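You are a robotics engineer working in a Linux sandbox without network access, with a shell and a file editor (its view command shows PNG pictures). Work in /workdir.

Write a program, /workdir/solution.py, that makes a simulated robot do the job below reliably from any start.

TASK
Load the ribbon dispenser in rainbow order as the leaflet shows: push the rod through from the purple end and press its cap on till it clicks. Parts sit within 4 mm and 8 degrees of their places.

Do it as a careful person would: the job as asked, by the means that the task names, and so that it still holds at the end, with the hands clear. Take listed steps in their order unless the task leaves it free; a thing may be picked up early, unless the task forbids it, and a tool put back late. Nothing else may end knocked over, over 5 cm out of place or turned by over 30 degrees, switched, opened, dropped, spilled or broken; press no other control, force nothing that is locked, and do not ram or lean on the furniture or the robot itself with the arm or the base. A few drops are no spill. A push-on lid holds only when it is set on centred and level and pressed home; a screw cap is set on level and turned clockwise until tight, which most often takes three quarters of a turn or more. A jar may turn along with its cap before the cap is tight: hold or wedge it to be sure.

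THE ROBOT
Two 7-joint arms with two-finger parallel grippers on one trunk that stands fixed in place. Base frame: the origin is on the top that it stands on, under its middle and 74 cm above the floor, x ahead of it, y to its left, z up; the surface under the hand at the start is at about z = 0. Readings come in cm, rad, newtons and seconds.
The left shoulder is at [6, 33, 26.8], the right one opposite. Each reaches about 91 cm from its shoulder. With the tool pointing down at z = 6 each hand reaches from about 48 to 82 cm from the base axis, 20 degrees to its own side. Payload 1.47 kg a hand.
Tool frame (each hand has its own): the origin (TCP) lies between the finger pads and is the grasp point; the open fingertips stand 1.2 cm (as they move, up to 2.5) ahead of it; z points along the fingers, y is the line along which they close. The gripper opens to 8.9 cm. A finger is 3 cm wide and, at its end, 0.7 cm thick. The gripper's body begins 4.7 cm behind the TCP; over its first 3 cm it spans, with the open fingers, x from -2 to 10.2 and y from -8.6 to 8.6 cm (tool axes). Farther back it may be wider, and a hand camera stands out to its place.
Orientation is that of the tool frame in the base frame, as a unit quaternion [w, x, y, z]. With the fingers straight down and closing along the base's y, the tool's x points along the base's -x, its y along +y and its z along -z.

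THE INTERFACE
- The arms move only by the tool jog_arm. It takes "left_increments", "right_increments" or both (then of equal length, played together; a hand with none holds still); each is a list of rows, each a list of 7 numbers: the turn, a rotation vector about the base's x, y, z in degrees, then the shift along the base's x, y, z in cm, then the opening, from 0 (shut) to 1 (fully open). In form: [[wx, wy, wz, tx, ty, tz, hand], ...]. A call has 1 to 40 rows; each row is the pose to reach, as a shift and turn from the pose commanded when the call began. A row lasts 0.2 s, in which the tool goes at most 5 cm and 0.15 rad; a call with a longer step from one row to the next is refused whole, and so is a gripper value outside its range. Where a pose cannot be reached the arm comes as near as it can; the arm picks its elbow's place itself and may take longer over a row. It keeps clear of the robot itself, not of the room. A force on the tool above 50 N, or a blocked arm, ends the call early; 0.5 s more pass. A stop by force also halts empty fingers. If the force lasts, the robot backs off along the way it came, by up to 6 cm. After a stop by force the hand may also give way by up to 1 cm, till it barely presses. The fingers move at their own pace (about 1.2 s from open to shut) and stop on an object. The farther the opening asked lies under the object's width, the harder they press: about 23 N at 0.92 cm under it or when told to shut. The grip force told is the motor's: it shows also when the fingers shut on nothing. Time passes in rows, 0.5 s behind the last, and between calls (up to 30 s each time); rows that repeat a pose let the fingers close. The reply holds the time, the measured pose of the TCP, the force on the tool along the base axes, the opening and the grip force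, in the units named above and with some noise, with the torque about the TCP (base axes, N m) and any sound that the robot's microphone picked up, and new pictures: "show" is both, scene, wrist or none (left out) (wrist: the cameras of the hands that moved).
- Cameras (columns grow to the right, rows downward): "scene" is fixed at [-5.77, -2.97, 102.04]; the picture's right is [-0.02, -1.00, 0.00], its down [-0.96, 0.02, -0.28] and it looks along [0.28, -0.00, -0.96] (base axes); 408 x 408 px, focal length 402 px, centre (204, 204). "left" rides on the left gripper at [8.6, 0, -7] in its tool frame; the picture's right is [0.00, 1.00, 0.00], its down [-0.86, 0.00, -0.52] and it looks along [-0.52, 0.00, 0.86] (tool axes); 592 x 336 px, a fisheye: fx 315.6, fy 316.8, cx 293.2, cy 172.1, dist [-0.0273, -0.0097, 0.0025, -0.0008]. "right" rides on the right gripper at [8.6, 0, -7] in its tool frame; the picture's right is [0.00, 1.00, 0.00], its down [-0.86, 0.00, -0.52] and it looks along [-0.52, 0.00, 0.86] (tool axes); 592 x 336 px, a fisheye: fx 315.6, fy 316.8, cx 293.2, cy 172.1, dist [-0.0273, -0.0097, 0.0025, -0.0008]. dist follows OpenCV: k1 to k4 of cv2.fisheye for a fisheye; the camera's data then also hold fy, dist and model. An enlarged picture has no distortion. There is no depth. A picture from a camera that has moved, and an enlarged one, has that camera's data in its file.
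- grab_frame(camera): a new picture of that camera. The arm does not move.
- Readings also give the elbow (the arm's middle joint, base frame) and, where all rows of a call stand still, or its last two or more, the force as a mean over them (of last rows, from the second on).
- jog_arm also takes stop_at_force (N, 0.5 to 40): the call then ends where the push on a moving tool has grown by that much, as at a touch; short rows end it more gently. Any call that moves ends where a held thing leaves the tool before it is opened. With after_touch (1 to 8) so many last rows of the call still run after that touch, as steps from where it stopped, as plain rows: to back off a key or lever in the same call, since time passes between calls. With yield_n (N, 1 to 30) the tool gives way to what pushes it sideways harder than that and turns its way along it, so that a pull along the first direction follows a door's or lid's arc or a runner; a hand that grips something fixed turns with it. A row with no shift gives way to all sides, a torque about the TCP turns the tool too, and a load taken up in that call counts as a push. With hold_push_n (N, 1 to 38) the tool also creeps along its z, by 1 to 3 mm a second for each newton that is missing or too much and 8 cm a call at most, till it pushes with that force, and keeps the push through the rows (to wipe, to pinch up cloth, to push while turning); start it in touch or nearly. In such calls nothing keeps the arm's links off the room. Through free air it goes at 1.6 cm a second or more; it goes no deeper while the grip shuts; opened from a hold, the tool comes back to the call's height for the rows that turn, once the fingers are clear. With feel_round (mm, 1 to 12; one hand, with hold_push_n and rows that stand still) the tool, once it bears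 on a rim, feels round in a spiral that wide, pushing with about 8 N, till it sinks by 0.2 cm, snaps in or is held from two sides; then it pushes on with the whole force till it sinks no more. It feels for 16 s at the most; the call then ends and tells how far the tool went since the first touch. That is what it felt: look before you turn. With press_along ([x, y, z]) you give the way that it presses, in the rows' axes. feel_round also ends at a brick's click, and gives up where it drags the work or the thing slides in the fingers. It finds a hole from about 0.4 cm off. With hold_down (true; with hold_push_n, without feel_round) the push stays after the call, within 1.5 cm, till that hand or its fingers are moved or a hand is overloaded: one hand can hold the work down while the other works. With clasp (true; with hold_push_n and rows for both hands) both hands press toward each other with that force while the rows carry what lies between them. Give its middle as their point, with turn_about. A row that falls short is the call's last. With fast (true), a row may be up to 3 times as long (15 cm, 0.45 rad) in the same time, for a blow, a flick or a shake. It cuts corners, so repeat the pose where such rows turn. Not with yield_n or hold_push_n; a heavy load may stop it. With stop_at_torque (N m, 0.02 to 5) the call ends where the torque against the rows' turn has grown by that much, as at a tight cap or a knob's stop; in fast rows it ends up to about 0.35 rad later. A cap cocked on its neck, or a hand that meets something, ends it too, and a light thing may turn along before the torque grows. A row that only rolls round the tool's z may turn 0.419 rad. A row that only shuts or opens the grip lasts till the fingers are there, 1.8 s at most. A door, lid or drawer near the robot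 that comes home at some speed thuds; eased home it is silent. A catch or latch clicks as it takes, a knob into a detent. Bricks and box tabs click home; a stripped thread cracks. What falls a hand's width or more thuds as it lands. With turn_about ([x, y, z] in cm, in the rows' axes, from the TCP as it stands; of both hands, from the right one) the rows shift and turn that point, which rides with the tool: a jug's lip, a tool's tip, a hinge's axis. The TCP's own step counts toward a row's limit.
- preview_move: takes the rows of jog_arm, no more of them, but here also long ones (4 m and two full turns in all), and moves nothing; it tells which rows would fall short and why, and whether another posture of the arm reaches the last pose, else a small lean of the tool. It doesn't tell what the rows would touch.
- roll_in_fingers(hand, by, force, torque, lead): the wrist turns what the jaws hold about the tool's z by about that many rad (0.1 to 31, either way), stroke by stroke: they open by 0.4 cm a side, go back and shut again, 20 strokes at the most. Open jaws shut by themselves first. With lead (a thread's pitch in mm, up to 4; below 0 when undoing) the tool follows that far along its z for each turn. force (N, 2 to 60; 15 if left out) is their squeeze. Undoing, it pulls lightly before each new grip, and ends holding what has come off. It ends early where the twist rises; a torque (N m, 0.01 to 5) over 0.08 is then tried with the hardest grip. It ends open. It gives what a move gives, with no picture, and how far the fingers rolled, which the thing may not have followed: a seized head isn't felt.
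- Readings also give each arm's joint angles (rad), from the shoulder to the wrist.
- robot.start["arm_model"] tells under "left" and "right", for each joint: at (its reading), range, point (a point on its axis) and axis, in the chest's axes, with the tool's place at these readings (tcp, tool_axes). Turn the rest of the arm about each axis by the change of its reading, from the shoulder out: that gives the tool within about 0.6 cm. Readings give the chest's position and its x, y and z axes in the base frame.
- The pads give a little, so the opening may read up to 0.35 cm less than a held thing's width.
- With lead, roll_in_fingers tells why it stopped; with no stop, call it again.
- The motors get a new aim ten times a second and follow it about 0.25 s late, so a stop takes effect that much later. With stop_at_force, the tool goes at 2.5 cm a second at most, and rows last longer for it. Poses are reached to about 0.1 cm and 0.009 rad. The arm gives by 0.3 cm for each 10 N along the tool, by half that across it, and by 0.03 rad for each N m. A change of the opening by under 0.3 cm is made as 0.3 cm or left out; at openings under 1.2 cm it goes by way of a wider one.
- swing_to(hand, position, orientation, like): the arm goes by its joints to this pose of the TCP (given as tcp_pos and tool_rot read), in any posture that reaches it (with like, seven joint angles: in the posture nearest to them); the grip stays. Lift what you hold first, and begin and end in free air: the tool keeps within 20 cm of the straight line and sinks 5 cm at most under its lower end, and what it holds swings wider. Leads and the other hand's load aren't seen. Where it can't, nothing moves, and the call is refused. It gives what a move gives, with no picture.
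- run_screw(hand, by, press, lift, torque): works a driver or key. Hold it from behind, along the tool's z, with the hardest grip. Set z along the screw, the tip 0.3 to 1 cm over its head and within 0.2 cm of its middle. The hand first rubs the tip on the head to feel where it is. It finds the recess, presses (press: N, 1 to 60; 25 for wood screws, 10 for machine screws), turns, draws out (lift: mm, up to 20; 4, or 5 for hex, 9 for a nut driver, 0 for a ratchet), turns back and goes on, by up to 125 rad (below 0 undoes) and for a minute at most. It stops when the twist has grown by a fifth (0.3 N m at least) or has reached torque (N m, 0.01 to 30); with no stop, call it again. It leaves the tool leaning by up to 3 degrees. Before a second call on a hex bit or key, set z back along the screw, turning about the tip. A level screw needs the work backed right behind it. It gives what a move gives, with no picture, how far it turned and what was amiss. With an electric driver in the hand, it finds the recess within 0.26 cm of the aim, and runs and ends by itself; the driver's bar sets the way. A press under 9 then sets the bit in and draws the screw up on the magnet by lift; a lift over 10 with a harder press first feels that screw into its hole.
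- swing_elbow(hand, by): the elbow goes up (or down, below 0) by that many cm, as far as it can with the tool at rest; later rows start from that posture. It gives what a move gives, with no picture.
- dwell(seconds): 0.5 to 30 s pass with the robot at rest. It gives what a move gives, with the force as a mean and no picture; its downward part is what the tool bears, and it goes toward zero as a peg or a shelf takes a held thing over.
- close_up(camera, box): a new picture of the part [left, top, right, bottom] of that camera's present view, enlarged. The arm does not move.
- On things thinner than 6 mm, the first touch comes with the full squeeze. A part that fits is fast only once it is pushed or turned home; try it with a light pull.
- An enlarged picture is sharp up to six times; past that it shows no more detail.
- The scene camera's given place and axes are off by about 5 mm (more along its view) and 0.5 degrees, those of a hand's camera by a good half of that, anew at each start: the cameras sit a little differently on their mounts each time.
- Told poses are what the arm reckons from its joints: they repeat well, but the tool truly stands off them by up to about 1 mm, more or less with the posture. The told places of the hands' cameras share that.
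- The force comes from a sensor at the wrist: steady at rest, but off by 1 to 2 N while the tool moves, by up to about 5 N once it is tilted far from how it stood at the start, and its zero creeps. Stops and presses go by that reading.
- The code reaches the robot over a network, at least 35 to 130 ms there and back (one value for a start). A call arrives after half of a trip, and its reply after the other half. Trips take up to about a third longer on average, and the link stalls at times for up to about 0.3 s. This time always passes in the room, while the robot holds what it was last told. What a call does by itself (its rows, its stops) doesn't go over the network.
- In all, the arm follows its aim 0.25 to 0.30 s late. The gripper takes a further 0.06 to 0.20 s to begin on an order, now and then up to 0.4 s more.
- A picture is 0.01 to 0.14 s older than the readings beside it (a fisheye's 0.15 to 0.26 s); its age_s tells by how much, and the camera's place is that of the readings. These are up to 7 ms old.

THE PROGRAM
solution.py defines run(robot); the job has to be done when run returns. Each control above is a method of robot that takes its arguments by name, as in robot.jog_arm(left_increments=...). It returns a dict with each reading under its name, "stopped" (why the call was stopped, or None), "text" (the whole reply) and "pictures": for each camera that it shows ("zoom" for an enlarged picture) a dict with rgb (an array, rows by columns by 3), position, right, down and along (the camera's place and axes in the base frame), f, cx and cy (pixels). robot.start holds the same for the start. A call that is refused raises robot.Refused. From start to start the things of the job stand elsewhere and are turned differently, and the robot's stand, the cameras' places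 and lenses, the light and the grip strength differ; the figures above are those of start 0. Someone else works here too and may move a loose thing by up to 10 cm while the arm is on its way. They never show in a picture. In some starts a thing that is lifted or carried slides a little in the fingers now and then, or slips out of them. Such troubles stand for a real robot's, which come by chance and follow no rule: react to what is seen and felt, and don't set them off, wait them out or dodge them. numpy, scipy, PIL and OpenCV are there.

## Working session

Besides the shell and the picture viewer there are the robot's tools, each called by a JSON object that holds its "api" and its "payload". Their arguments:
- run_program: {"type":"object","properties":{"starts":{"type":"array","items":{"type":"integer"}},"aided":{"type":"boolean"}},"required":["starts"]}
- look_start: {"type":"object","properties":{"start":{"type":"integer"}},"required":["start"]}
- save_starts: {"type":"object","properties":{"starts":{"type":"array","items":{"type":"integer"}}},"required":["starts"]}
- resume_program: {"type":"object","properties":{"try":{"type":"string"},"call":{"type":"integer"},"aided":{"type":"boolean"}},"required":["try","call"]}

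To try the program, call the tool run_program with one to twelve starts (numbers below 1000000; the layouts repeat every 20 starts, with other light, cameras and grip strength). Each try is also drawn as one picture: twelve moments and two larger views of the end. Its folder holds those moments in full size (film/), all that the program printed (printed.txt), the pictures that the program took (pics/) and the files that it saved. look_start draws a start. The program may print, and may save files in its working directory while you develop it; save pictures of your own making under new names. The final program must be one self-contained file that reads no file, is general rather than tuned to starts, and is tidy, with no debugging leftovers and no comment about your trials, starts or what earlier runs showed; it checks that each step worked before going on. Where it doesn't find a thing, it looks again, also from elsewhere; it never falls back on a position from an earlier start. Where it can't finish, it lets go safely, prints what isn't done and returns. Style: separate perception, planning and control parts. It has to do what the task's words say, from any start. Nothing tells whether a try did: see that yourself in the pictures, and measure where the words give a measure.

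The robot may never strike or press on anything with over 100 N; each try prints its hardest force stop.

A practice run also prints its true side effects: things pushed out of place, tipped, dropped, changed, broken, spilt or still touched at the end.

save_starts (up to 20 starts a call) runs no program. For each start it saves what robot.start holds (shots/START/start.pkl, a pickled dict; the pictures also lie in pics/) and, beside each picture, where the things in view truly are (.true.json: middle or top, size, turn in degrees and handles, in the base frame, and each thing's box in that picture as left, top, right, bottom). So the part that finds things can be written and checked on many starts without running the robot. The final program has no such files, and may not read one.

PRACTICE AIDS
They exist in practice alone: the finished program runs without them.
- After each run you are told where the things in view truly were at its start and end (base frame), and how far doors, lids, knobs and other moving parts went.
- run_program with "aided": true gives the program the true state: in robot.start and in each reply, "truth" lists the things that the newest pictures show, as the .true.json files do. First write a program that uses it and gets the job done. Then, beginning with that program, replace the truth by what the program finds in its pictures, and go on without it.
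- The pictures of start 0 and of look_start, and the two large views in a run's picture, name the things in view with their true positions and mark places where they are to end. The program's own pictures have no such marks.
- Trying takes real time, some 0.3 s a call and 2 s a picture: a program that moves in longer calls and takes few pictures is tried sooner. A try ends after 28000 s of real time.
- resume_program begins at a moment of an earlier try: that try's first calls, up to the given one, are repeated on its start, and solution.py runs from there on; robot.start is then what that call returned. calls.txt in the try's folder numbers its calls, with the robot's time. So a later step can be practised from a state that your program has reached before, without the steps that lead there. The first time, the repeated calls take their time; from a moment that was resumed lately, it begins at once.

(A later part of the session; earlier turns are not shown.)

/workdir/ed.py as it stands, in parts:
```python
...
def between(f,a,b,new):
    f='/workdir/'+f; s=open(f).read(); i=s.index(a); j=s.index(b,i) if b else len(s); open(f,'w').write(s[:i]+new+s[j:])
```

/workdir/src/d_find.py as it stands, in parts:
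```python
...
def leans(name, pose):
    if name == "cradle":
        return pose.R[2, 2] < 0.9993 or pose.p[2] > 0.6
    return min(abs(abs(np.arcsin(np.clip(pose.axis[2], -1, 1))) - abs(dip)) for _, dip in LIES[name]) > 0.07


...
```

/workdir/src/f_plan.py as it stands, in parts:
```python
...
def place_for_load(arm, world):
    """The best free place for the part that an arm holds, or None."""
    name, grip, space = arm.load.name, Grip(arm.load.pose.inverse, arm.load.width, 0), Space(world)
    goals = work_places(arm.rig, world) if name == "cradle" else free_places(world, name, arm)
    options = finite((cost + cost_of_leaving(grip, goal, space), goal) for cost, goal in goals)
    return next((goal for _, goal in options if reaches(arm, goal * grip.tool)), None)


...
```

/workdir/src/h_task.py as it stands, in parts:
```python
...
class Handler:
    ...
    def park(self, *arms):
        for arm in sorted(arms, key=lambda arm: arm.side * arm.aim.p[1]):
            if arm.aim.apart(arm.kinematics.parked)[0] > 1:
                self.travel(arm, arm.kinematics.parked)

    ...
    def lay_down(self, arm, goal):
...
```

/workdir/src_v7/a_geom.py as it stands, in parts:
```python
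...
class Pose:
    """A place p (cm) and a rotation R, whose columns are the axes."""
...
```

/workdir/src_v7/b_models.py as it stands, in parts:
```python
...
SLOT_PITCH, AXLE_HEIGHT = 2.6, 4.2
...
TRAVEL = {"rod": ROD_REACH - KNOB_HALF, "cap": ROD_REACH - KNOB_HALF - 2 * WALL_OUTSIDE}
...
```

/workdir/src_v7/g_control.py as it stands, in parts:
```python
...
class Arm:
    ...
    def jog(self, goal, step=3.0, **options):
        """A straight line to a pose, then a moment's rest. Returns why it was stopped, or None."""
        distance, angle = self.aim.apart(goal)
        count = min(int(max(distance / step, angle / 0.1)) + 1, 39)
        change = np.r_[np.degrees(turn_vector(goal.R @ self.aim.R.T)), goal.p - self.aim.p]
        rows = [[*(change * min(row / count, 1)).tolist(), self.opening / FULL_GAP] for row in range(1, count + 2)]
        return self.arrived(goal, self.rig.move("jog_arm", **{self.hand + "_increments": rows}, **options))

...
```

```bash
cd /workdir; cat src/f_plan.py src/g_control.py
```

```text
# ---------------------------------------------------------------- planning: room, grips and routes

HOVER = 12.5  # height of the TCP at which a hand and its load pass over the parts
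LEAST_ROOM, SPARE = 0.4, 0.025  # cm around the hand; rad left in each joint at the work place
MIDDLE = np.array([32.0, 0, 0])
WALLS = (GRID[..., 0] > 63) | (GRID[..., 1] > 48)  # where the surveyed table ends, the room may end too
WIDTHS = {"cradle": TROUGH_WIDTH, "rod": 2 * KNOB_RADIUS, "cap": 2 * KNOB_RADIUS,
          **dict.fromkeys(RAINBOW, 2 * SPOOL_RADIUS)}
KNOB_OVERHANG = 0.65  # fingers stand this far off the middle of a knob, so that they stay clear of the wall
Grip = collections.namedtuple("Grip", "tool width cost")  # the tool's pose in the part's frame
Transfer = collections.namedtuple("Transfer", "arm pose grip goal")


def roof(solid, pose):
    """The height of a solid's top over the cells of the grid."""
    corners, heights = pose(solid.corners), np.zeros(GRID.shape[:2])
    inside, normals = footprint(corners), solid.planes[:, :3] @ pose.R.T
    upward = normals[:, 2] > 0.4
    tops = ((pose.p - GRID[inside]) @ normals[upward].T - solid.planes[upward, 3]) / normals[upward, 2]
    heights[inside] = tops.min(axis=1, initial=corners[:, 2].max())
    return heights


class Space:
    """The room above the table without some of the parts, as the distance from any point to the nearest thing.
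    The outlines of unknown things are drawn wide; around a part being taken, some cells may be shaved off them."""

    def __init__(self, world, without=(), taking=None, shave=0):
        heights = np.where(WALLS, 30, world.clutter)
        if shave:
            heights = np.where(around(taking, world.poses[taking]) < 5, ndimage.minimum_filter(heights, 2 * shave + 1), heights)
        if world.on_a_rest(taking):  # a rest leaves its own part free to be taken
            heights = np.where(around(taking, world.poses[taking]) < 4, 0, heights)
        for x, y, radius, height in FIXTURES:
            heights = np.maximum(heights, height * (np.linalg.norm(GRID - [x, y, 0], axis=-1) < radius))
        for name, pose in world.poses.items():
            for solid in world.shape(name).solids if name not in (*without, taking) else ():
                heights = np.maximum(heights, roof(solid, pose))
        self.distance = (ndimage.distance_transform_edt(heights[..., None] <= np.arange(0, 30, CELL)) - 0.5) * CELL

    def room(self, points):
        """The least distance of the points, which lie along the last axis but one."""
        places = np.moveaxis(cells(points), -1, 0)
        return ndimage.map_coordinates(self.distance, places, order=1, mode="nearest").min(axis=-1)


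def crowding(room):
    """The cost of having little room."""
    return np.where(room < LEAST_ROOM, np.inf, 1 / np.clip(room, LEAST_ROOM, 4))


def finite(options):
    """Of things that come with their costs, those that can be done, the cheapest first."""
    return sorted((option for option in options if np.isfinite(option[0])), key=lambda option: option[0])


def opening_for(width):
    return round(width + 1.6, 1)


def hand_points(grip):
    """The open hand around a part, in the part's frame."""
    return grip.tool(hand_shape(opening_for(grip.width)).points)


def cost_of_hand(grip, pose, space, allowance=0.0):
    """The crowding of the open hand around a part at a pose; it has to be clear of the table and not too flat."""
    points, steepness = pose(hand_points(grip)), -(pose * grip.tool).R[2, 2]
    if points[:, 2].min() < 0.1 or steepness < 0.55:
        return np.inf
    return crowding(space.room(points) + allowance) + np.arccos(min(steepness, 1))


def cost_of_leaving(grip, goal, space):
    """To let go, a hand opens less than to take."""
    return cost_of_hand(grip, goal, space, 0.3)


def grip_across(along, level, width, camera_bearing, pitch=0.0, cost=0.0):
    """A grip from above across a part's axis, with the fingers' ends down to this level of the part's frame."""
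    tool = Pose(R=turn(Y * pitch)) * pointing_down([0, 0, 0], camera_bearing)
    tips = np.array([along, 0, level + FINGER_HALF * abs(np.sin(pitch))])
    return Grip(tool.shifted(tips - tool.R[:, 2] * fingertip(width)), width, cost)


def working_grips(name, seated=()):
    """The grips with which a part can be put into its place."""
    if name == "cradle":
        return [grip_across(along, 1.5, TROUGH_WIDTH, bearing, pitch, abs(along) / 4)
                for along in (0, 2, -2, 4, -4) for bearing in (0, np.pi) for pitch in (0, 0.26, -0.26)
                if abs(along + 8 * pitch) < 4.5]
    if name in RAINBOW:
        slot = RAINBOW.index(name)
        along = (0.8 * np.sign(2 - slot) if slot in (0, 4) else
                 0.5 * ((RAINBOW[slot - 1] in seated) - (RAINBOW[slot + 1] in seated)))
        level = -1.0 if along else -0.8
        return [grip_across(along, level, WIDTHS[name], bearing) for bearing in (0, np.pi)]
    return [grip_across(-KNOB_OVERHANG, -0.75, WIDTHS[name], np.pi)]


def still_fit(load, seated):
    """Whether a held part sits near enough to its working grip to be put into its place."""
    finger = Z * (fingertip(load.width) - np.array([[0], [2.5]]))
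    off = load.pose.inverse(finger) - working_grips(load.name, seated)[0].tool(finger)
    return np.abs(off[:, 0]).max() < 0.25 and -0.85 < off[0, 2] < 0.4


def lowest_fingertips(name, seated):
    """How far down the fingers can follow a spool: to the trough, or to the rims of its two neighbours."""
    slot = RAINBOW.index(name)
    return 4.9 if slot not in (0, 4) and {RAINBOW[slot - 1], RAINBOW[slot + 1]} <= set(seated) else 2.9


def any_grips(name):
    """The grips with which a part can at least be moved, or tipped over if it stands on end."""
    slants = list(itertools.product((0, np.pi), np.radians(np.arange(-30, 31, 5))))
    if name == "rod":
        return [grip_across(0, -0.75, WIDTHS[name], *slant) for slant in slants] + [
            grip_across(along, -0.35, 2 * SHAFT_RADIUS, *slant, abs(along - 6) / 4)
            for along in (5.5, 7.5, 9.5, 11.5) for slant in slants]
    radius, half, levels = (KNOB_RADIUS, KNOB_HALF, [-0.95]) if name == "cap" else (SPOOL_RADIUS, SPOOL_HALF, [-1.5, 0.9])
    grips = [grip_across(0, levels[0], 2 * radius, *slant) for slant in slants]
    by_the_faces = [grip_across(0, level, 2 * half, *slant, max(level, 0)) for level in levels for slant in slants]
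    grips += [grip._replace(tool=Pose.level([0, 0, 0], np.pi / 2) * grip.tool) for grip in by_the_faces]
    for pitch, side, bearing in itertools.product(np.radians([35, 45, 55, 70, 90]), (1, -1), (0, np.pi)):
        along = FINGER_HALF * np.cos(pitch) - half + 0.25
        depth = min(2 * FINGER_HALF * np.sin(pitch), radius - 0.25) if pitch < 1 else FINGER_HALF + 0.5 * np.cos(pitch)
        grips.append(grip_across(side * along, -depth, 2 * radius, bearing, side * pitch))
    return grips


def alike_poses(name, pose):
    """The poses that a part may be taken to have, as it is alike all round or end for end."""
    ends = [pose, pose * END_FOR_END] if name in RAINBOW and not pose.on_end else [pose]
    if name in ("cradle", "rod") or not (pose.on_end or leans(name, pose)):
        return ends
    return [end * Pose(R=turn(X * roll)) for end in ends for roll in np.arange(8) * np.pi / 4]


def hovering(tool):
    return Pose([*tool.p[:2], max(tool.p[2], HOVER)], tool.R)


def more_in_the_open(tool):
    """A little higher and nearer to the middle; a hand that lies far over is set upright."""
    inward = MIDDLE - tool.p * [1, 1, 0]
    tool = pointing_down(tool.p, tool.yaw) if tool.R[2, 2] > -0.85 else tool
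    return tool.shifted(inward * 5 / max(np.linalg.norm(inward), 5) + Z * 2 * (tool.p[2] < 25))


def reaches(arm, tool, other_tool=None, spare=0.0):
    """Whether an arm can come down to a pose from above, with the other one parked or at other_tool."""
    if arm.barred_from(tool) or other_tool is not None and arm.other.barred_from(other_tool):
        return False
    other = arm.other.kinematics.parked_joints if other_tool is None else arm.other.kinematics.posture(other_tool, spare)
    postures = (arm.kinematics.posture(pose, spare) for pose in (tool, hovering(tool)))
    gap = 2 if other_tool is None else 4.5
    return other is not None and all(q is not None and arms_apart(arm, q, other) > gap for q in postures)


def can_put(arm, grips, goal, space):
    return any(np.isfinite(cost_of_leaving(grip, goal, space)) and reaches(arm, goal * grip.tool) for grip in grips)


def plan_transfer(arms, poses, grips, goals, space, goal_space):
    """The handiest way to bring a part, which may be taken to have any of these poses, to one of the goals, which
    come with their costs; or None."""
    options, can_reach = [], functools.cache(lambda arm, pose, grip: reaches(arm, pose * grip.tool))
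    for grip in grips:
        takes = finite((grip.cost + cost_of_hand(grip, pose, space), pose) for pose in poses)
        puts = finite((cost + cost_of_leaving(grip, goal, goal_space), goal) for cost, goal in goals if takes)
        options += [(taking + leaving + 0.05 * abs(wrap(goal.yaw - pose.yaw)) - 0.01 * arm.side * pose.p[1],
                     Transfer(arm, pose, grip, goal)) for taking, pose in takes for leaving, goal in puts for arm in arms]
    return next((t for _, t in finite(options) if can_reach(t.arm, t.pose, t.grip) and can_reach(t.arm, t.goal, t.grip)), None)


def plan_removal(rig, world, name, grips, goals):
    """The same with either hand, which may come ever closer to the things that hem the part in."""
    poses, space = alike_poses(name, world.poses[name]), Space(world, taking=name)
    transfers = (plan_transfer(rig.arms, poses, grips, goals, Space(world, (), name, shave), space) for shave in range(4))
    return next(filter(None, transfers), None)


def thinned(points):
    return points[np.unique((points / 1.5).round(), axis=0, return_index=True)[1]]


def roomy_poses(needs, lie, side, step=2):
    """Poses on the table that point roughly to the left (side 1) or right (side -1), with their costs, the best
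    first. needs pairs spaces with the points that want room in them."""
    places, poses = np.mgrid[14:51:step, -30:31:step, 0:1].reshape(3, -1).T, []
    for yaw in side * np.radians(np.arange(30, 151, 7.5 * step)):
        turned = Pose.level([0, 0, 0], yaw) * lie
        costs = sum(crowding(space.room(turned(points) + places[:, None])) for space, points in needs)
        costs = costs + 0.3 * abs(np.cos(yaw)) + 0.02 * np.linalg.norm((places - MIDDLE) * [2, 1, 0], axis=1)
        poses += [(cost, turned.shifted(place)) for cost, place in zip(costs, places) if np.isfinite(cost)]
    return finite(poses)


# In the cradle's frame: where rod and cap set out from, and from where the other hand looks at the rod's tip.
STARTS = {"rod": home("rod") * Pose([-(ROD_REACH - KNOB_HALF + 1.5), 0, 0]), "cap": home("cap") * Pose([-3, 0, 0])}
LOOKOUTS = [pointing_down([4, side * 7, HOVER + 2.5], np.pi - side * 0.2) for side in (1, -1)]
# Fingers that back the white wall while the rod goes in, back the knob while the cap goes on, or push the cap.
BEHIND_WALL = Grip(pointing_down([-WALL_OUTSIDE - FINGER_HALF - 0.1, 0, 2.6 + fingertip(3)], np.pi), 3.0, 0)
BEHIND_KNOB = Grip(pointing_down([WALL_OUTSIDE + 2 * KNOB_HALF + FINGER_HALF, 0, 3.3 + fingertip(0)], 0), 0.0, 0)
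BEHIND_CAP = Grip(END_FOR_END * BEHIND_KNOB.tool, 0.0, 0)


def crew(rig, cradle):
    """Which arm puts in the rod and which one the cap."""
    return {"rod": rig.right, "cap": rig.left} if cradle.axis[1] < 0 else {"rod": rig.left, "cap": rig.right}


def work_needs(world):
    """The room that loading takes around the cradle, now and once the spools and the rod have left their rests."""
    rod, cap = (hand_points(working_grips(name)[0]) for name in ("rod", "cap"))
    middle = [np.mgrid[-8.5:8.5:12j, -5:5:8j, 0:1].reshape(3, -1).T]
    ends = [STARTS["cap"](cap), home("cap")(cap), hand_points(BEHIND_WALL), hand_points(BEHIND_KNOB)]
    if not set(RAINBOW) <= set(world.seated):
        middle += [thinned(home(name)(hand_points(grip))) for name in RAINBOW[::4] for grip in working_grips(name)]
    if "rod" not in world.seated:
        ends += [STARTS["rod"](np.r_[rod, KNOB.corners] + X * depth) for depth in np.arange(0, ROD_REACH + 1, 1.5)]
    return [(Space(world, ["cradle"]), np.concatenate(middle)),
            (Space(world, ["cradle", "rod", *RAINBOW]), thinned(np.concatenate(ends)))]


def both_reach(rig, world, cradle):
    """Whether the two arms can work together at the cradle's ends."""
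    rod, cap = (working_grips(name)[0].tool for name in ("rod", "cap"))
    rod_arm, cap_arm = crew(rig, cradle).values()
    needs = [(cap_arm, STARTS["cap"] * cap), (rod_arm, home("rod") * rod, STARTS["cap"] * cap),
             (rod_arm, home("rod") * rod, home("cap") * cap), (rod_arm, BEHIND_KNOB.tool, BEHIND_CAP.tool)]
    if "rod" not in world.seated:
        needs = [(rod_arm, STARTS["rod"] * rod, *other) for other in (LOOKOUTS[:1], LOOKOUTS[1:], ())] + needs
    return (abs(cradle.axis[1]) > 0.4
            and all(reaches(arm, *(cradle * tool for tool in tools), spare=SPARE) for arm, *tools in needs)
            and ("rod" in world.seated or rod_arm.kinematics.posture(
                hovering(cradle * STARTS["rod"] * rod), SPARE, cradle * home("rod") * rod) is not None))


def same_place(pose, other):
    return np.all(np.less(pose.apart(other), (2.5, 0.15)))


def workable(rig, world):
    cradle = world.poses["cradle"]
    return (not leans("cradle", cradle) and both_reach(rig, world, cradle)
            and all(space.room(cradle(points)) > LEAST_ROOM for space, points in work_needs(world)))


def work_places(rig, world, step=2):
    """Poses with their costs at which the cradle can be loaded, if possible with rod and cap taken as they lie."""
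    needs, places = work_needs(world), []
    takes = {name: (world.poses[name], working_grips(name)[0], Space(world, ["cradle"], name))
             for name in ("rod", "cap") if name in world.poses}
    for side in (-1, 1):
        arms = crew(rig, Pose.level([0, 0, 0], side * np.pi / 2))
        regrips = sum(not plan_transfer([arms[name]], [pose], [grip], [(0, pose)], space, space)
                      for name, (pose, grip, space) in takes.items())
        options = (option for option in roomy_poses(needs, Pose(), side, step) if both_reach(rig, world, option[1]))
        for cost, cradle in itertools.islice(options, 30):
            gaps = [np.linalg.norm(np.maximum(np.abs(cradle.inverse(pose.p)[:2]) - (7.25, 3), 0))
                    for pose, _, _ in takes.values()]
            places.append((cost + 0.5 * regrips + sum(max(0, 7 - gap) for gap in gaps), cradle))
    return places if len(places) > 8 or step == 1 else work_places(rig, world, 1)


def free_places(world, name, arm):
    """Poses with their costs at which a part can be laid down so that this arm can take it for its place; a part
    that cannot be tipped over where it is may also be stood on end there."""
    height, dip = LIES[name][name != "cap"]
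    grip = working_grips(name, world.seated)[0]
    points = thinned(np.r_[SHAPES[name].points * [1, 1.5, 1], hand_points(grip)])
    options = roomy_poses([(Space(world, [name]), points)], Pose(Z * height, turn(Y * dip)), -arm.side)
    places = list(itertools.islice((option for option in options if reaches(arm, option[1] * grip.tool)), 60))
    height_on_end, dip = LIES[name][-1]
    return places + [(cost + 4, place * Pose(Z * (height_on_end - height), turn(Y * end * dip)))
                     for cost, place in places if name != "rod" for end in (1, -1)]


def place_for_load(arm, world):
    """The best free place for the part that an arm holds, or None."""
    name, grip, space = arm.load.name, Grip(arm.load.pose.inverse, arm.load.width, 0), Space(world)
    goals = work_places(arm.rig, world) if name == "cradle" else free_places(world, name, arm)
    options = finite((cost + cost_of_leaving(grip, goal, space), goal) for cost, goal in goals)
    return next((goal for _, goal in options if reaches(arm, goal * grip.tool)), None)


def plan_route(arm, goal, space, onward):
    """Poses with their joint angles through which an arm can swing to a goal clear of everything; or None."""
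    kinematics, points = arm.kinematics, np.concatenate([pose(thinned(shape.points)) for shape, pose in arm.bodies()])
    start, end = arm.joints, kinematics.posture(goal, onward=onward)
    if end is None:
        return None

    def room(joints):
        swept = np.array([kinematics.chain(q)[0](points) for q in joints])
        return min(space.room(swept).min(), swept[..., 2].min() - 2, *(arms_apart(arm, q, arm.other.joints) for q in joints))

    needed, halfway = min(1.2, room([start, end]) - 0.3), kinematics.chain((start + end) / 2)[0]
    between = (arm.aim.p + goal.p) / 2
    detours = [pointing_down([*(between + pull * (MIDDLE - between))[:2], between[2] + rise], halfway.yaw)
               for rise in (0, 5, 11) for pull in (0, 0.5, 1)]
    for stops in [[]] + [[pose] for pose in detours]:
        route = [(pose, kinematics.posture(pose)) for pose in stops] + [(goal, end)]
        legs = [start] + [joints for _, joints in route]
        if all(q is not None for q in legs) and all(room(np.linspace(a, b, 16)) > needed for a, b in zip(legs, legs[1:])):
            return route
    return None
# ---------------------------------------------------------------- control: arms and cameras

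class Trouble(Exception):
    """A step did not go as it should."""


class Blocked(Trouble):
    """An arm does not get to a pose, and trying again will not help."""


class NoWay(Blocked):
    """The same, without anything having been touched."""


# A held part, with its pose in the tool's frame and the pose that it was taken from.
Load = collections.namedtuple("Load", "name shape pose width origin")


class Rig:
    """The robot and its newest readings."""

    def __init__(self, robot):
        self.robot, self.reading, self.sounds = robot, robot.start, ""
        self.left, self.right = self.arms = [Arm(self, hand) for hand in ("left", "right")]
        self.left.other, self.right.other = self.right, self.left

    def move(self, control, **arguments):
        try:
            self.reading = getattr(self.robot, control)(**arguments)
        except self.robot.Refused as refusal:
            raise NoWay("%s was refused: %s" % (control, refusal)) from refusal
        self.sounds += str(self.reading.get("heard") or "")
        return self.reading

    def shift_both(self, shifts):
        """Moves both hands at once, each by its own short shift. Returns why it was stopped, or None."""
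        rows = {arm.hand + "_increments": [[0, 0, 0, *(share * by).tolist(), arm.opening / FULL_GAP] for share in (0.5, 1, 1)]
                for arm, by in shifts.items()}
        reply = self.move("jog_arm", **rows)
        return [arm.arrived(arm.aim.shifted(by), reply) for arm, by in shifts.items()][0]

    def hands(self):
        return [(hand_shape(round(arm.gap, 1)), arm.pose) for arm in self.arms]


class Camera:
    """The camera on one hand."""

    def __init__(self, arm):
        self.arm, self.robot, self.mount = arm, arm.rig.robot, Mount(0.2, 0.004)
        self.whole = View(self.robot.start["pictures"][arm.hand], self.mount)
        self.calibrated = False

    def picture(self):
        picture = self.robot.grab_frame(camera=self.arm.hand)["pictures"][self.arm.hand]
        return View(picture, self.mount, self.arm.rig.hands())

    def close_up(self, points):
        """An enlarged picture that takes in these points as far as the camera sees them."""
        pixels = self.whole.project(points, (self.arm.pose * HAND_CAMERA).nudged(self.mount.error))
        low, high = (np.clip(corner, 0, self.whole.size) for corner in (pixels.min(axis=0), pixels.max(axis=0)))
        half = np.minimum(max((high - low).max(), 60), self.whole.size) / 2
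        middle = np.clip((low + high) / 2, half, self.whole.size - half)
        reply = self.robot.close_up(camera=self.arm.hand, box=[int(v) for v in (*(middle - half), *(middle + half))])
        return View(reply["pictures"]["zoom"], self.mount, self.arm.rig.hands())

    def calibrate(self):
        """Takes the colour cast from the table below, and the camera's seat from the open fingers."""
        rgb = self.picture().rgb.reshape(-1, 3) + 1
        self.mount.balance = self.mount.balance / np.median(rgb / rgb.mean(axis=1, keepdims=True), axis=0)
        picture = self.robot.close_up(camera=self.arm.hand, box=[125, 0, 461, 336])["pictures"]["zoom"]
        self.calibrated = calibrate(View(picture, self.mount), self.arm.pose) > 0.6


class Arm:
    """One arm with its hand."""

    def __init__(self, rig, hand):
        self.rig, self.hand, self.other, self.load = rig, hand, None, None
        self.kinematics = Kinematics(rig.robot.start, hand)
        self.side = self.kinematics.side
        self.aim, self.opening = self.pose, FULL_GAP
        self.setbacks = []  # goals that it did not get to; one that is listed twice is barred
        self.camera = Camera(self)

    def read(self, name):
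        return np.array(self.rig.reading["%s_%s" % (self.hand, name)], float)

    @property
    def pose(self):
        return Pose(self.read("tcp_pos"), Rotation.from_quat(np.roll(self.read("tool_rot"), -1)).as_matrix())

    @property
    def gap(self):
        return float(self.read("finger_gap"))

    @property
    def force(self):
        return self.read("force")

    @property
    def joints(self):
        return self.read("joint angles")

    @property
    def holding(self):
        return self.load is not None and self.gap > self.load.width - 0.6

    def barred_from(self, tool):
        return sum(np.linalg.norm((pose.p - tool.p)[:2]) < 2.5 and pose.apart(tool)[1] < 0.2 for pose in self.setbacks) > 1

    def bodies(self):
        """The hand and what it holds, in the tool's frame."""
        return [(hand_shape(round(self.gap, 1)), Pose())] + ([(self.load.shape, self.load.pose)] if self.load else [])

    def tool_for(self, pose):
        """The tool's pose that gives the held part this one."""
        return pose * self.load.pose.inverse

    def arrived(self, goal, reply):
        self.aim = self.pose if reply["stopped"] else goal
        return reply["stopped"]

    def jog(self, goal, step=3.0, **options):
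        """A straight line to a pose, then a moment's rest. Returns why it was stopped, or None."""
        distance, angle = self.aim.apart(goal)
        count = min(int(max(distance / step, angle / 0.1)) + 1, 39)
        change = np.r_[np.degrees(turn_vector(goal.R @ self.aim.R.T)), goal.p - self.aim.p]
        rows = [[*(change * min(row / count, 1)).tolist(), self.opening / FULL_GAP] for row in range(1, count + 2)]
        return self.arrived(goal, self.rig.move("jog_arm", **{self.hand + "_increments": rows}, **options))

    def fingers(self, opening):
        self.opening = float(np.clip(opening, 0, FULL_GAP))
        rows = [[0, 0, 0, 0, 0, 0, self.opening / FULL_GAP]] * 3
        return self.arrived(self.aim, self.rig.move("jog_arm", **{self.hand + "_increments": rows}))

    def swing(self, goal, joints):
        orientation = np.roll(Rotation.from_matrix(goal.R).as_quat(), 1)
        return self.arrived(goal, self.rig.move("swing_to", hand=self.hand, position=goal.p.tolist(),
                                                orientation=orientation.tolist(), like=joints.tolist()))
```

```bash
cd /workdir; cat t_debug.py t_drop.py t_one.py pr.sh pall.sh
```

```text
import time, os, pickle
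STAY=True
np.set_printoptions(precision=2,suppress=True,linewidth=200)
_T={'truth':[], 'n':0, 'calls':0, 'zoom':0}
def _true(name):
    key={'cradle':'dispenser cradle','rod':'wooden rod','cap':'purple end cap'}.get(name,name+' ribbon spool')
    for t in _T['truth'] or []:
        if t['name']==key: return t
def _cmp(name,shape,pose):
    t=_true(name)
    if not t: return ''
    mid={'cradle':[0,0,2.9],'rod':[7.95,0,0]}.get(name,[0,0,0]); d=(pose(mid)-t['centre'])@pose.upright.R
    a=np.degrees(pose.yaw)-t['yaw']-(90 if name in RAINBOW else 180 if name=='cap' else 0)
    return ' err %s %.1f'%(d,(a+90)%180-90 if name in RAINBOW else (a+180)%360-180)
class _Spy:
    def __init__(s,robot):
        s._r=robot
        if 'left' not in robot.start.get('pictures',{}) or 'right' not in robot.start['pictures']:
            s.start=dict(robot.start); s.start['pictures']={h:robot.grab_frame(camera=h)['pictures'][h] for h in ('left','right')}; _T['calls']+=2
    def __getattr__(s,k):
        v=getattr(s._r,k)
        if not callable(v) or k=='Refused': return v
        def call(**a):
            r=v(**a); _T['calls']+=1; _T['zoom']+=k=='close_up'
            if k=='grab_frame': _T['pic']=r['pictures'][a['camera']]
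            if r.get('truth'): _T['truth']=r['truth']
            extra={x:r[x] for x in r if 'sound' in x.lower() or 'hear' in x.lower()}
            if k in('jog_arm','swing_to'):
                h='left' if ('left_increments' in a or a.get('hand')=='left') else 'right'
                if 'left_increments' in a and 'right_increments' in a: print('   #%d both'%_T['calls'],*['%s f%s'%(np.array(r[x+'_tcp_pos']),np.array(r[x+'_force'])) for x in ('left','right')],extra or '',r['stopped'] or '')
                elif r['stopped'] or extra or 'stop_at_force' in a or 'hold_push_n' in a:
                    print('   #%d t%.0f %s %s p%s f%s gap %.2f %s %s'%(_T['calls'],r['time'],k,h,np.array(r[h+'_tcp_pos']),np.array(r[h+'_force']),r[h+'_finger_gap'],(r['stopped'] or '')[:80],extra or ''))
            return r
        return call
def _overlay(view,shape,pose,others,name):
    im=np.ascontiguousarray(np.clip(view.rgb*min(3,170/np.percentile(view.rgb,90)),0,255).astype(np.uint8))
    e=Edges(view,shape,pose,others,2,False)
    for p,w in zip(view.project(pose(e.points)),e.weight): cv2.circle(im,tuple(np.round(p).astype(int).tolist()),1,(0,255,255) if w>0.3 else (255,0,0),-1)
    cv2.imwrite('fit%03d_%s.jpg'%(_T['n'],name),im[...,::-1]); _T['n']+=1
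_fit=fit
def _measure(self,name,shape,guesses,views,freedom,slack,others,_m=Handler.measure):
    global fit
    def spy(*a):
        pose=a[1]; p,s=_fit(*a); print('  fit%03d #%d %s %s moved %s sup %s%s%s'%(_T['n'],_T['calls'],name,p,pose.inverse(p.p),s,_cmp(name,shape,p),' end %d %.2f'%end_contrast(views[0],p) if name=='cap' else ''))
        pickle.dump(dict(name=name,seated=self.world.seated,pose=(pose.p,pose.R),fit=(p.p,p.R),freedom=freedom,slack=slack,truth=_T['truth'],
            loose={n:(q.p,q.R) for n,q in self.world.poses.items()},loads=[(x.load.name,(x.pose*x.load.pose).p,(x.pose*x.load.pose).R) for x in self.rig.arms if x.load],
            views=[dict(call=v.call,zoom=v.zoom,error=v.mount.error,balance=v.mount.balance,hands=v.hs) for v in views]),open('fit%03d.pkl'%_T['n'],'wb'))
        for v in views: _overlay(v,shape,p,others,name)
        return p,s
    fit=spy
    try: return _m(self,name,shape,guesses,views,freedom,slack,others)
    finally: fit=_fit
Handler.measure=_measure
def _close_up(self,points,_c=Camera.close_up):
    v=_c(self,points); v.call=_T['calls']; v.zoom=_T['zoom']-1; v.hs=[(round(a.gap,1),a.pose.p,a.pose.R) for a in self.arm.rig.arms]; return v
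Camera.close_up=_close_up
def _trace(cls,n,after=None):
    f=getattr(cls,n)
    def g(self,*a,**k):
        print('#%d cpu%.0f %s %s'%(_T['calls'],time.process_time(),n,' '.join(x if isinstance(x,str) else x.hand if isinstance(x,Arm) else '%s c%.1f -> %s'%(x.arm.hand,x.grip.cost,x.goal) if isinstance(x,Transfer) else '' for x in a)))
        r=f(self,*a,**k)
        if after: after(self)
        return r
    setattr(cls,n,g)
def _show(self):
    print('  seated',self.world.seated,'cal',[a.camera.calibrated for a in self.rig.arms])
    for n,p in self.world.poses.items(): print('  ',n,p)
def _survey(self,views,_s=World.survey):
    print('#%d cpu%.0f survey %d'%(_T['calls'],time.process_time(),len(views))); _s(self,views)
    print('  seated',self.seated,'missing',self.missing)
    for n,p in self.poses.items(): print('  ',n,p)
    pickle.dump(dict(poses={n:(q.p,q.R) for n,q in self.poses.items()},seated=self.seated,clutter=self.clutter.astype(np.float32),ceiling=self.ceiling.astype(np.float32),
        views=[dict(pic=v.pic,error=v.mount.error,balance=v.mount.balance,hands=v.hs) for v in views]),open('survey%03d.pkl'%_T['calls'],'wb'))
World.survey=_survey
def _picture(self,_c=Camera.picture):
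    v=_c(self); v.pic=_T['pic']; v.hs=[(round(a.gap,1),a.pose.p,a.pose.R) for a in self.arm.rig.arms]; return v
Camera.picture=_picture
for _n in ('approach','lay_down','let_go'): _trace(Handler,_n)
def _likeness(name,shape,pose,views,*a,_l=likeness):
    r=_l(name,shape,pose,views,*a)
    if _T.get('order'): print('  like',name,r)
    return r
likeness=_likeness
def _order(views,cradle,_o=in_rainbow_order):
    _T['order']=True
    try: return _o(views,cradle)
    finally: _T['order']=False
in_rainbow_order=_order
def _open(tool,_o=more_in_the_open):
    print('#%d OPEN'%_T['calls'],tool); return _o(tool)
more_in_the_open=_open
for _n in ('place_cradle','load_spool','insert_rod','press_cap','put_back','draw_out'):
    if hasattr(Job,_n): _trace(Job,_n)
class _Stop(BaseException): pass
def _work(self,_w=Job.work):
    try: _w(self)
    except Trouble as e:
        _T.setdefault('tr',[]).append(str(e))
        if len(_T['tr'])>2 and len(set(_T['tr'][-3:]))==1 and 'dropped' not in str(e): print('Trouble',e); raise _Stop('same trouble')
        raise
Job.work=_work
def _sv(self,_w=Handler.survey):
    try: _w(self)
    except Trouble as e:
        _T['nf']=_T.get('nf',0)+1
        if _T['nf']>1: print('Trouble',e); raise _Stop('not found')
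        raise
Handler.survey=_sv
_run=run
def run(robot):
    import builtins
    RESUMED=STAY and robot.start['time']>1
    log=open('log.txt','w'); real=builtins.print
    def both(*a,**k):
        real(*a,file=log,flush=True)
        if not str(a[0]).startswith((' ','#')): real('#%d'%_T['calls'],*a)
    globals()['print']=both
    if RESUMED:
        Job.place_cradle=lambda self: None
    try: _run(_Spy(robot))
    except _Stop as e: real('STOP',e)
ROUNDS=60
_D={'todo':None}
def _fetch(self,name,arms,goal,_f=Job.fetch):
    arm=_f(self,name,arms,goal)
    if _D['todo'] is None:
        _D['rng']=rng=np.random.default_rng(int(self.rig.robot.start['pictures']['left']['rgb'].sum())%100000)
        _D['todo']=[str(x) for x in rng.choice(RAINBOW,2,replace=False)]+['cap','rod','cap']
        print('DROPS',_D['todo'])
    if name in _D['todo']:
        _D['todo'].remove(name); rng=_D['rng']; share=rng.uniform(0.1,1)
        to=hovering(arm.tool_for(goal)); mid=arm.aim.p+(to.p-arm.aim.p)*share
        tool=pointing_down(mid,arm.aim.yaw+wrap(to.yaw-arm.aim.yaw)*share)
        try: self.travel(arm,tool); arm.jog(Pose(arm.aim.p,turn(rng.normal(0,0.1,3))@arm.aim.R))
        except NoWay: arm.setbacks.clear()
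        print('DROP',name,arm.pose*arm.load.pose)
        arm.fingers(arm.load.width+0.6); arm.fingers(0)
        raise Trouble('dropped')
    return arm
Job.fetch=_fetch
def _one(self,name,_l=Job.load_spool):
    _l(self,name); raise _Stop('loaded '+name)
Job.load_spool=_one
#!/bin/bash
# usage: pr.sh run_start [grep -v pattern]
grep -v "^   [a-z]* \[" /workdir/runs/$1*/log.txt | sed -e 's/stopped in row \([0-9]*\) ([a-z]* hand): the force on the tool changed.*/STOP\1/' -e 's/heading/h/; s/slope/s/; s/jog_arm //' | cut -c1-180
(OMP_NUM_THREADS=1 python3 p1.py 0 1 2 3 4 5 6 7 8 9 > v/a.txt 2>&1 &  OMP_NUM_THREADS=1 python3 p1.py 10 11 12 13 14 15 16 17 18 19 > v/b.txt 2>&1; wait); cat v/a.txt v/b.txt | cut -c1-170
```

```bash
cd /workdir; cp -r src src_v8; python3 - <<'E'
from ed import *
between('src/h_task.py','        lay_well = not leans(name, origin)','        if arm.holding:\n            arm.jog(Pose(arm.aim.p * [1, 1, 0]','''        good_origin = not leans(name, origin) and origin.p[2] < (3 if name in TRAVEL else AXLE_HEIGHT + 0.3)
        for attempt in range(0 if good_origin else 1, 4):
            goal = arm.holding and (place_for_load(arm, self.world) if attempt else origin)
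            if not goal:
                break
            with contextlib.suppress(Trouble):
                self.park(arm.other)
                self.lay_down(arm, goal)
''')
E
sed -n '/def put_back/,/def give_up/p' src/h_task.py; cat ed.py; ./mk.sh t_debug.py
```

```text
    def put_back(self, arm):
        """Lays the held part down where it came from, or else on a free place, or else on whatever lies below."""
        name, origin = arm.load.name, arm.load.origin
        good_origin = not leans(name, origin) and origin.p[2] < (3 if name in TRAVEL else AXLE_HEIGHT + 0.3)
        for attempt in range(0 if good_origin else 1, 4):
            goal = arm.holding and (place_for_load(arm, self.world) if attempt else origin)
            if not goal:
                break
            with contextlib.suppress(Trouble):
                self.park(arm.other)
                self.lay_down(arm, goal)
        if arm.holding:
            arm.jog(Pose(arm.aim.p * [1, 1, 0], arm.aim.R), stop_at_force=3)
            self.let_go(arm)
        arm.load = None

    def free_hands(self):
        """Whatever went wrong, leaves both hands empty and parked."""
        for arm in self.rig.arms:
            if arm.holding and arm.load.name == "rod":
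                self.draw_out(arm)
            if arm.load:
                self.put_back(arm)
        self.park(*self.rig.arms)

    def give_up(self):
def sub(f,a,b,c=1):
    f='/workdir/'+f; s=open(f).read(); assert a in s,(f,a); open(f,'w').write(s.replace(a,b,c))
def between(f,a,b,new):
    f='/workdir/'+f; s=open(f).read(); i=s.index(a); j=s.index(b,i) if b else len(s); open(f,'w').write(s[:i]+new+s[j:])
```

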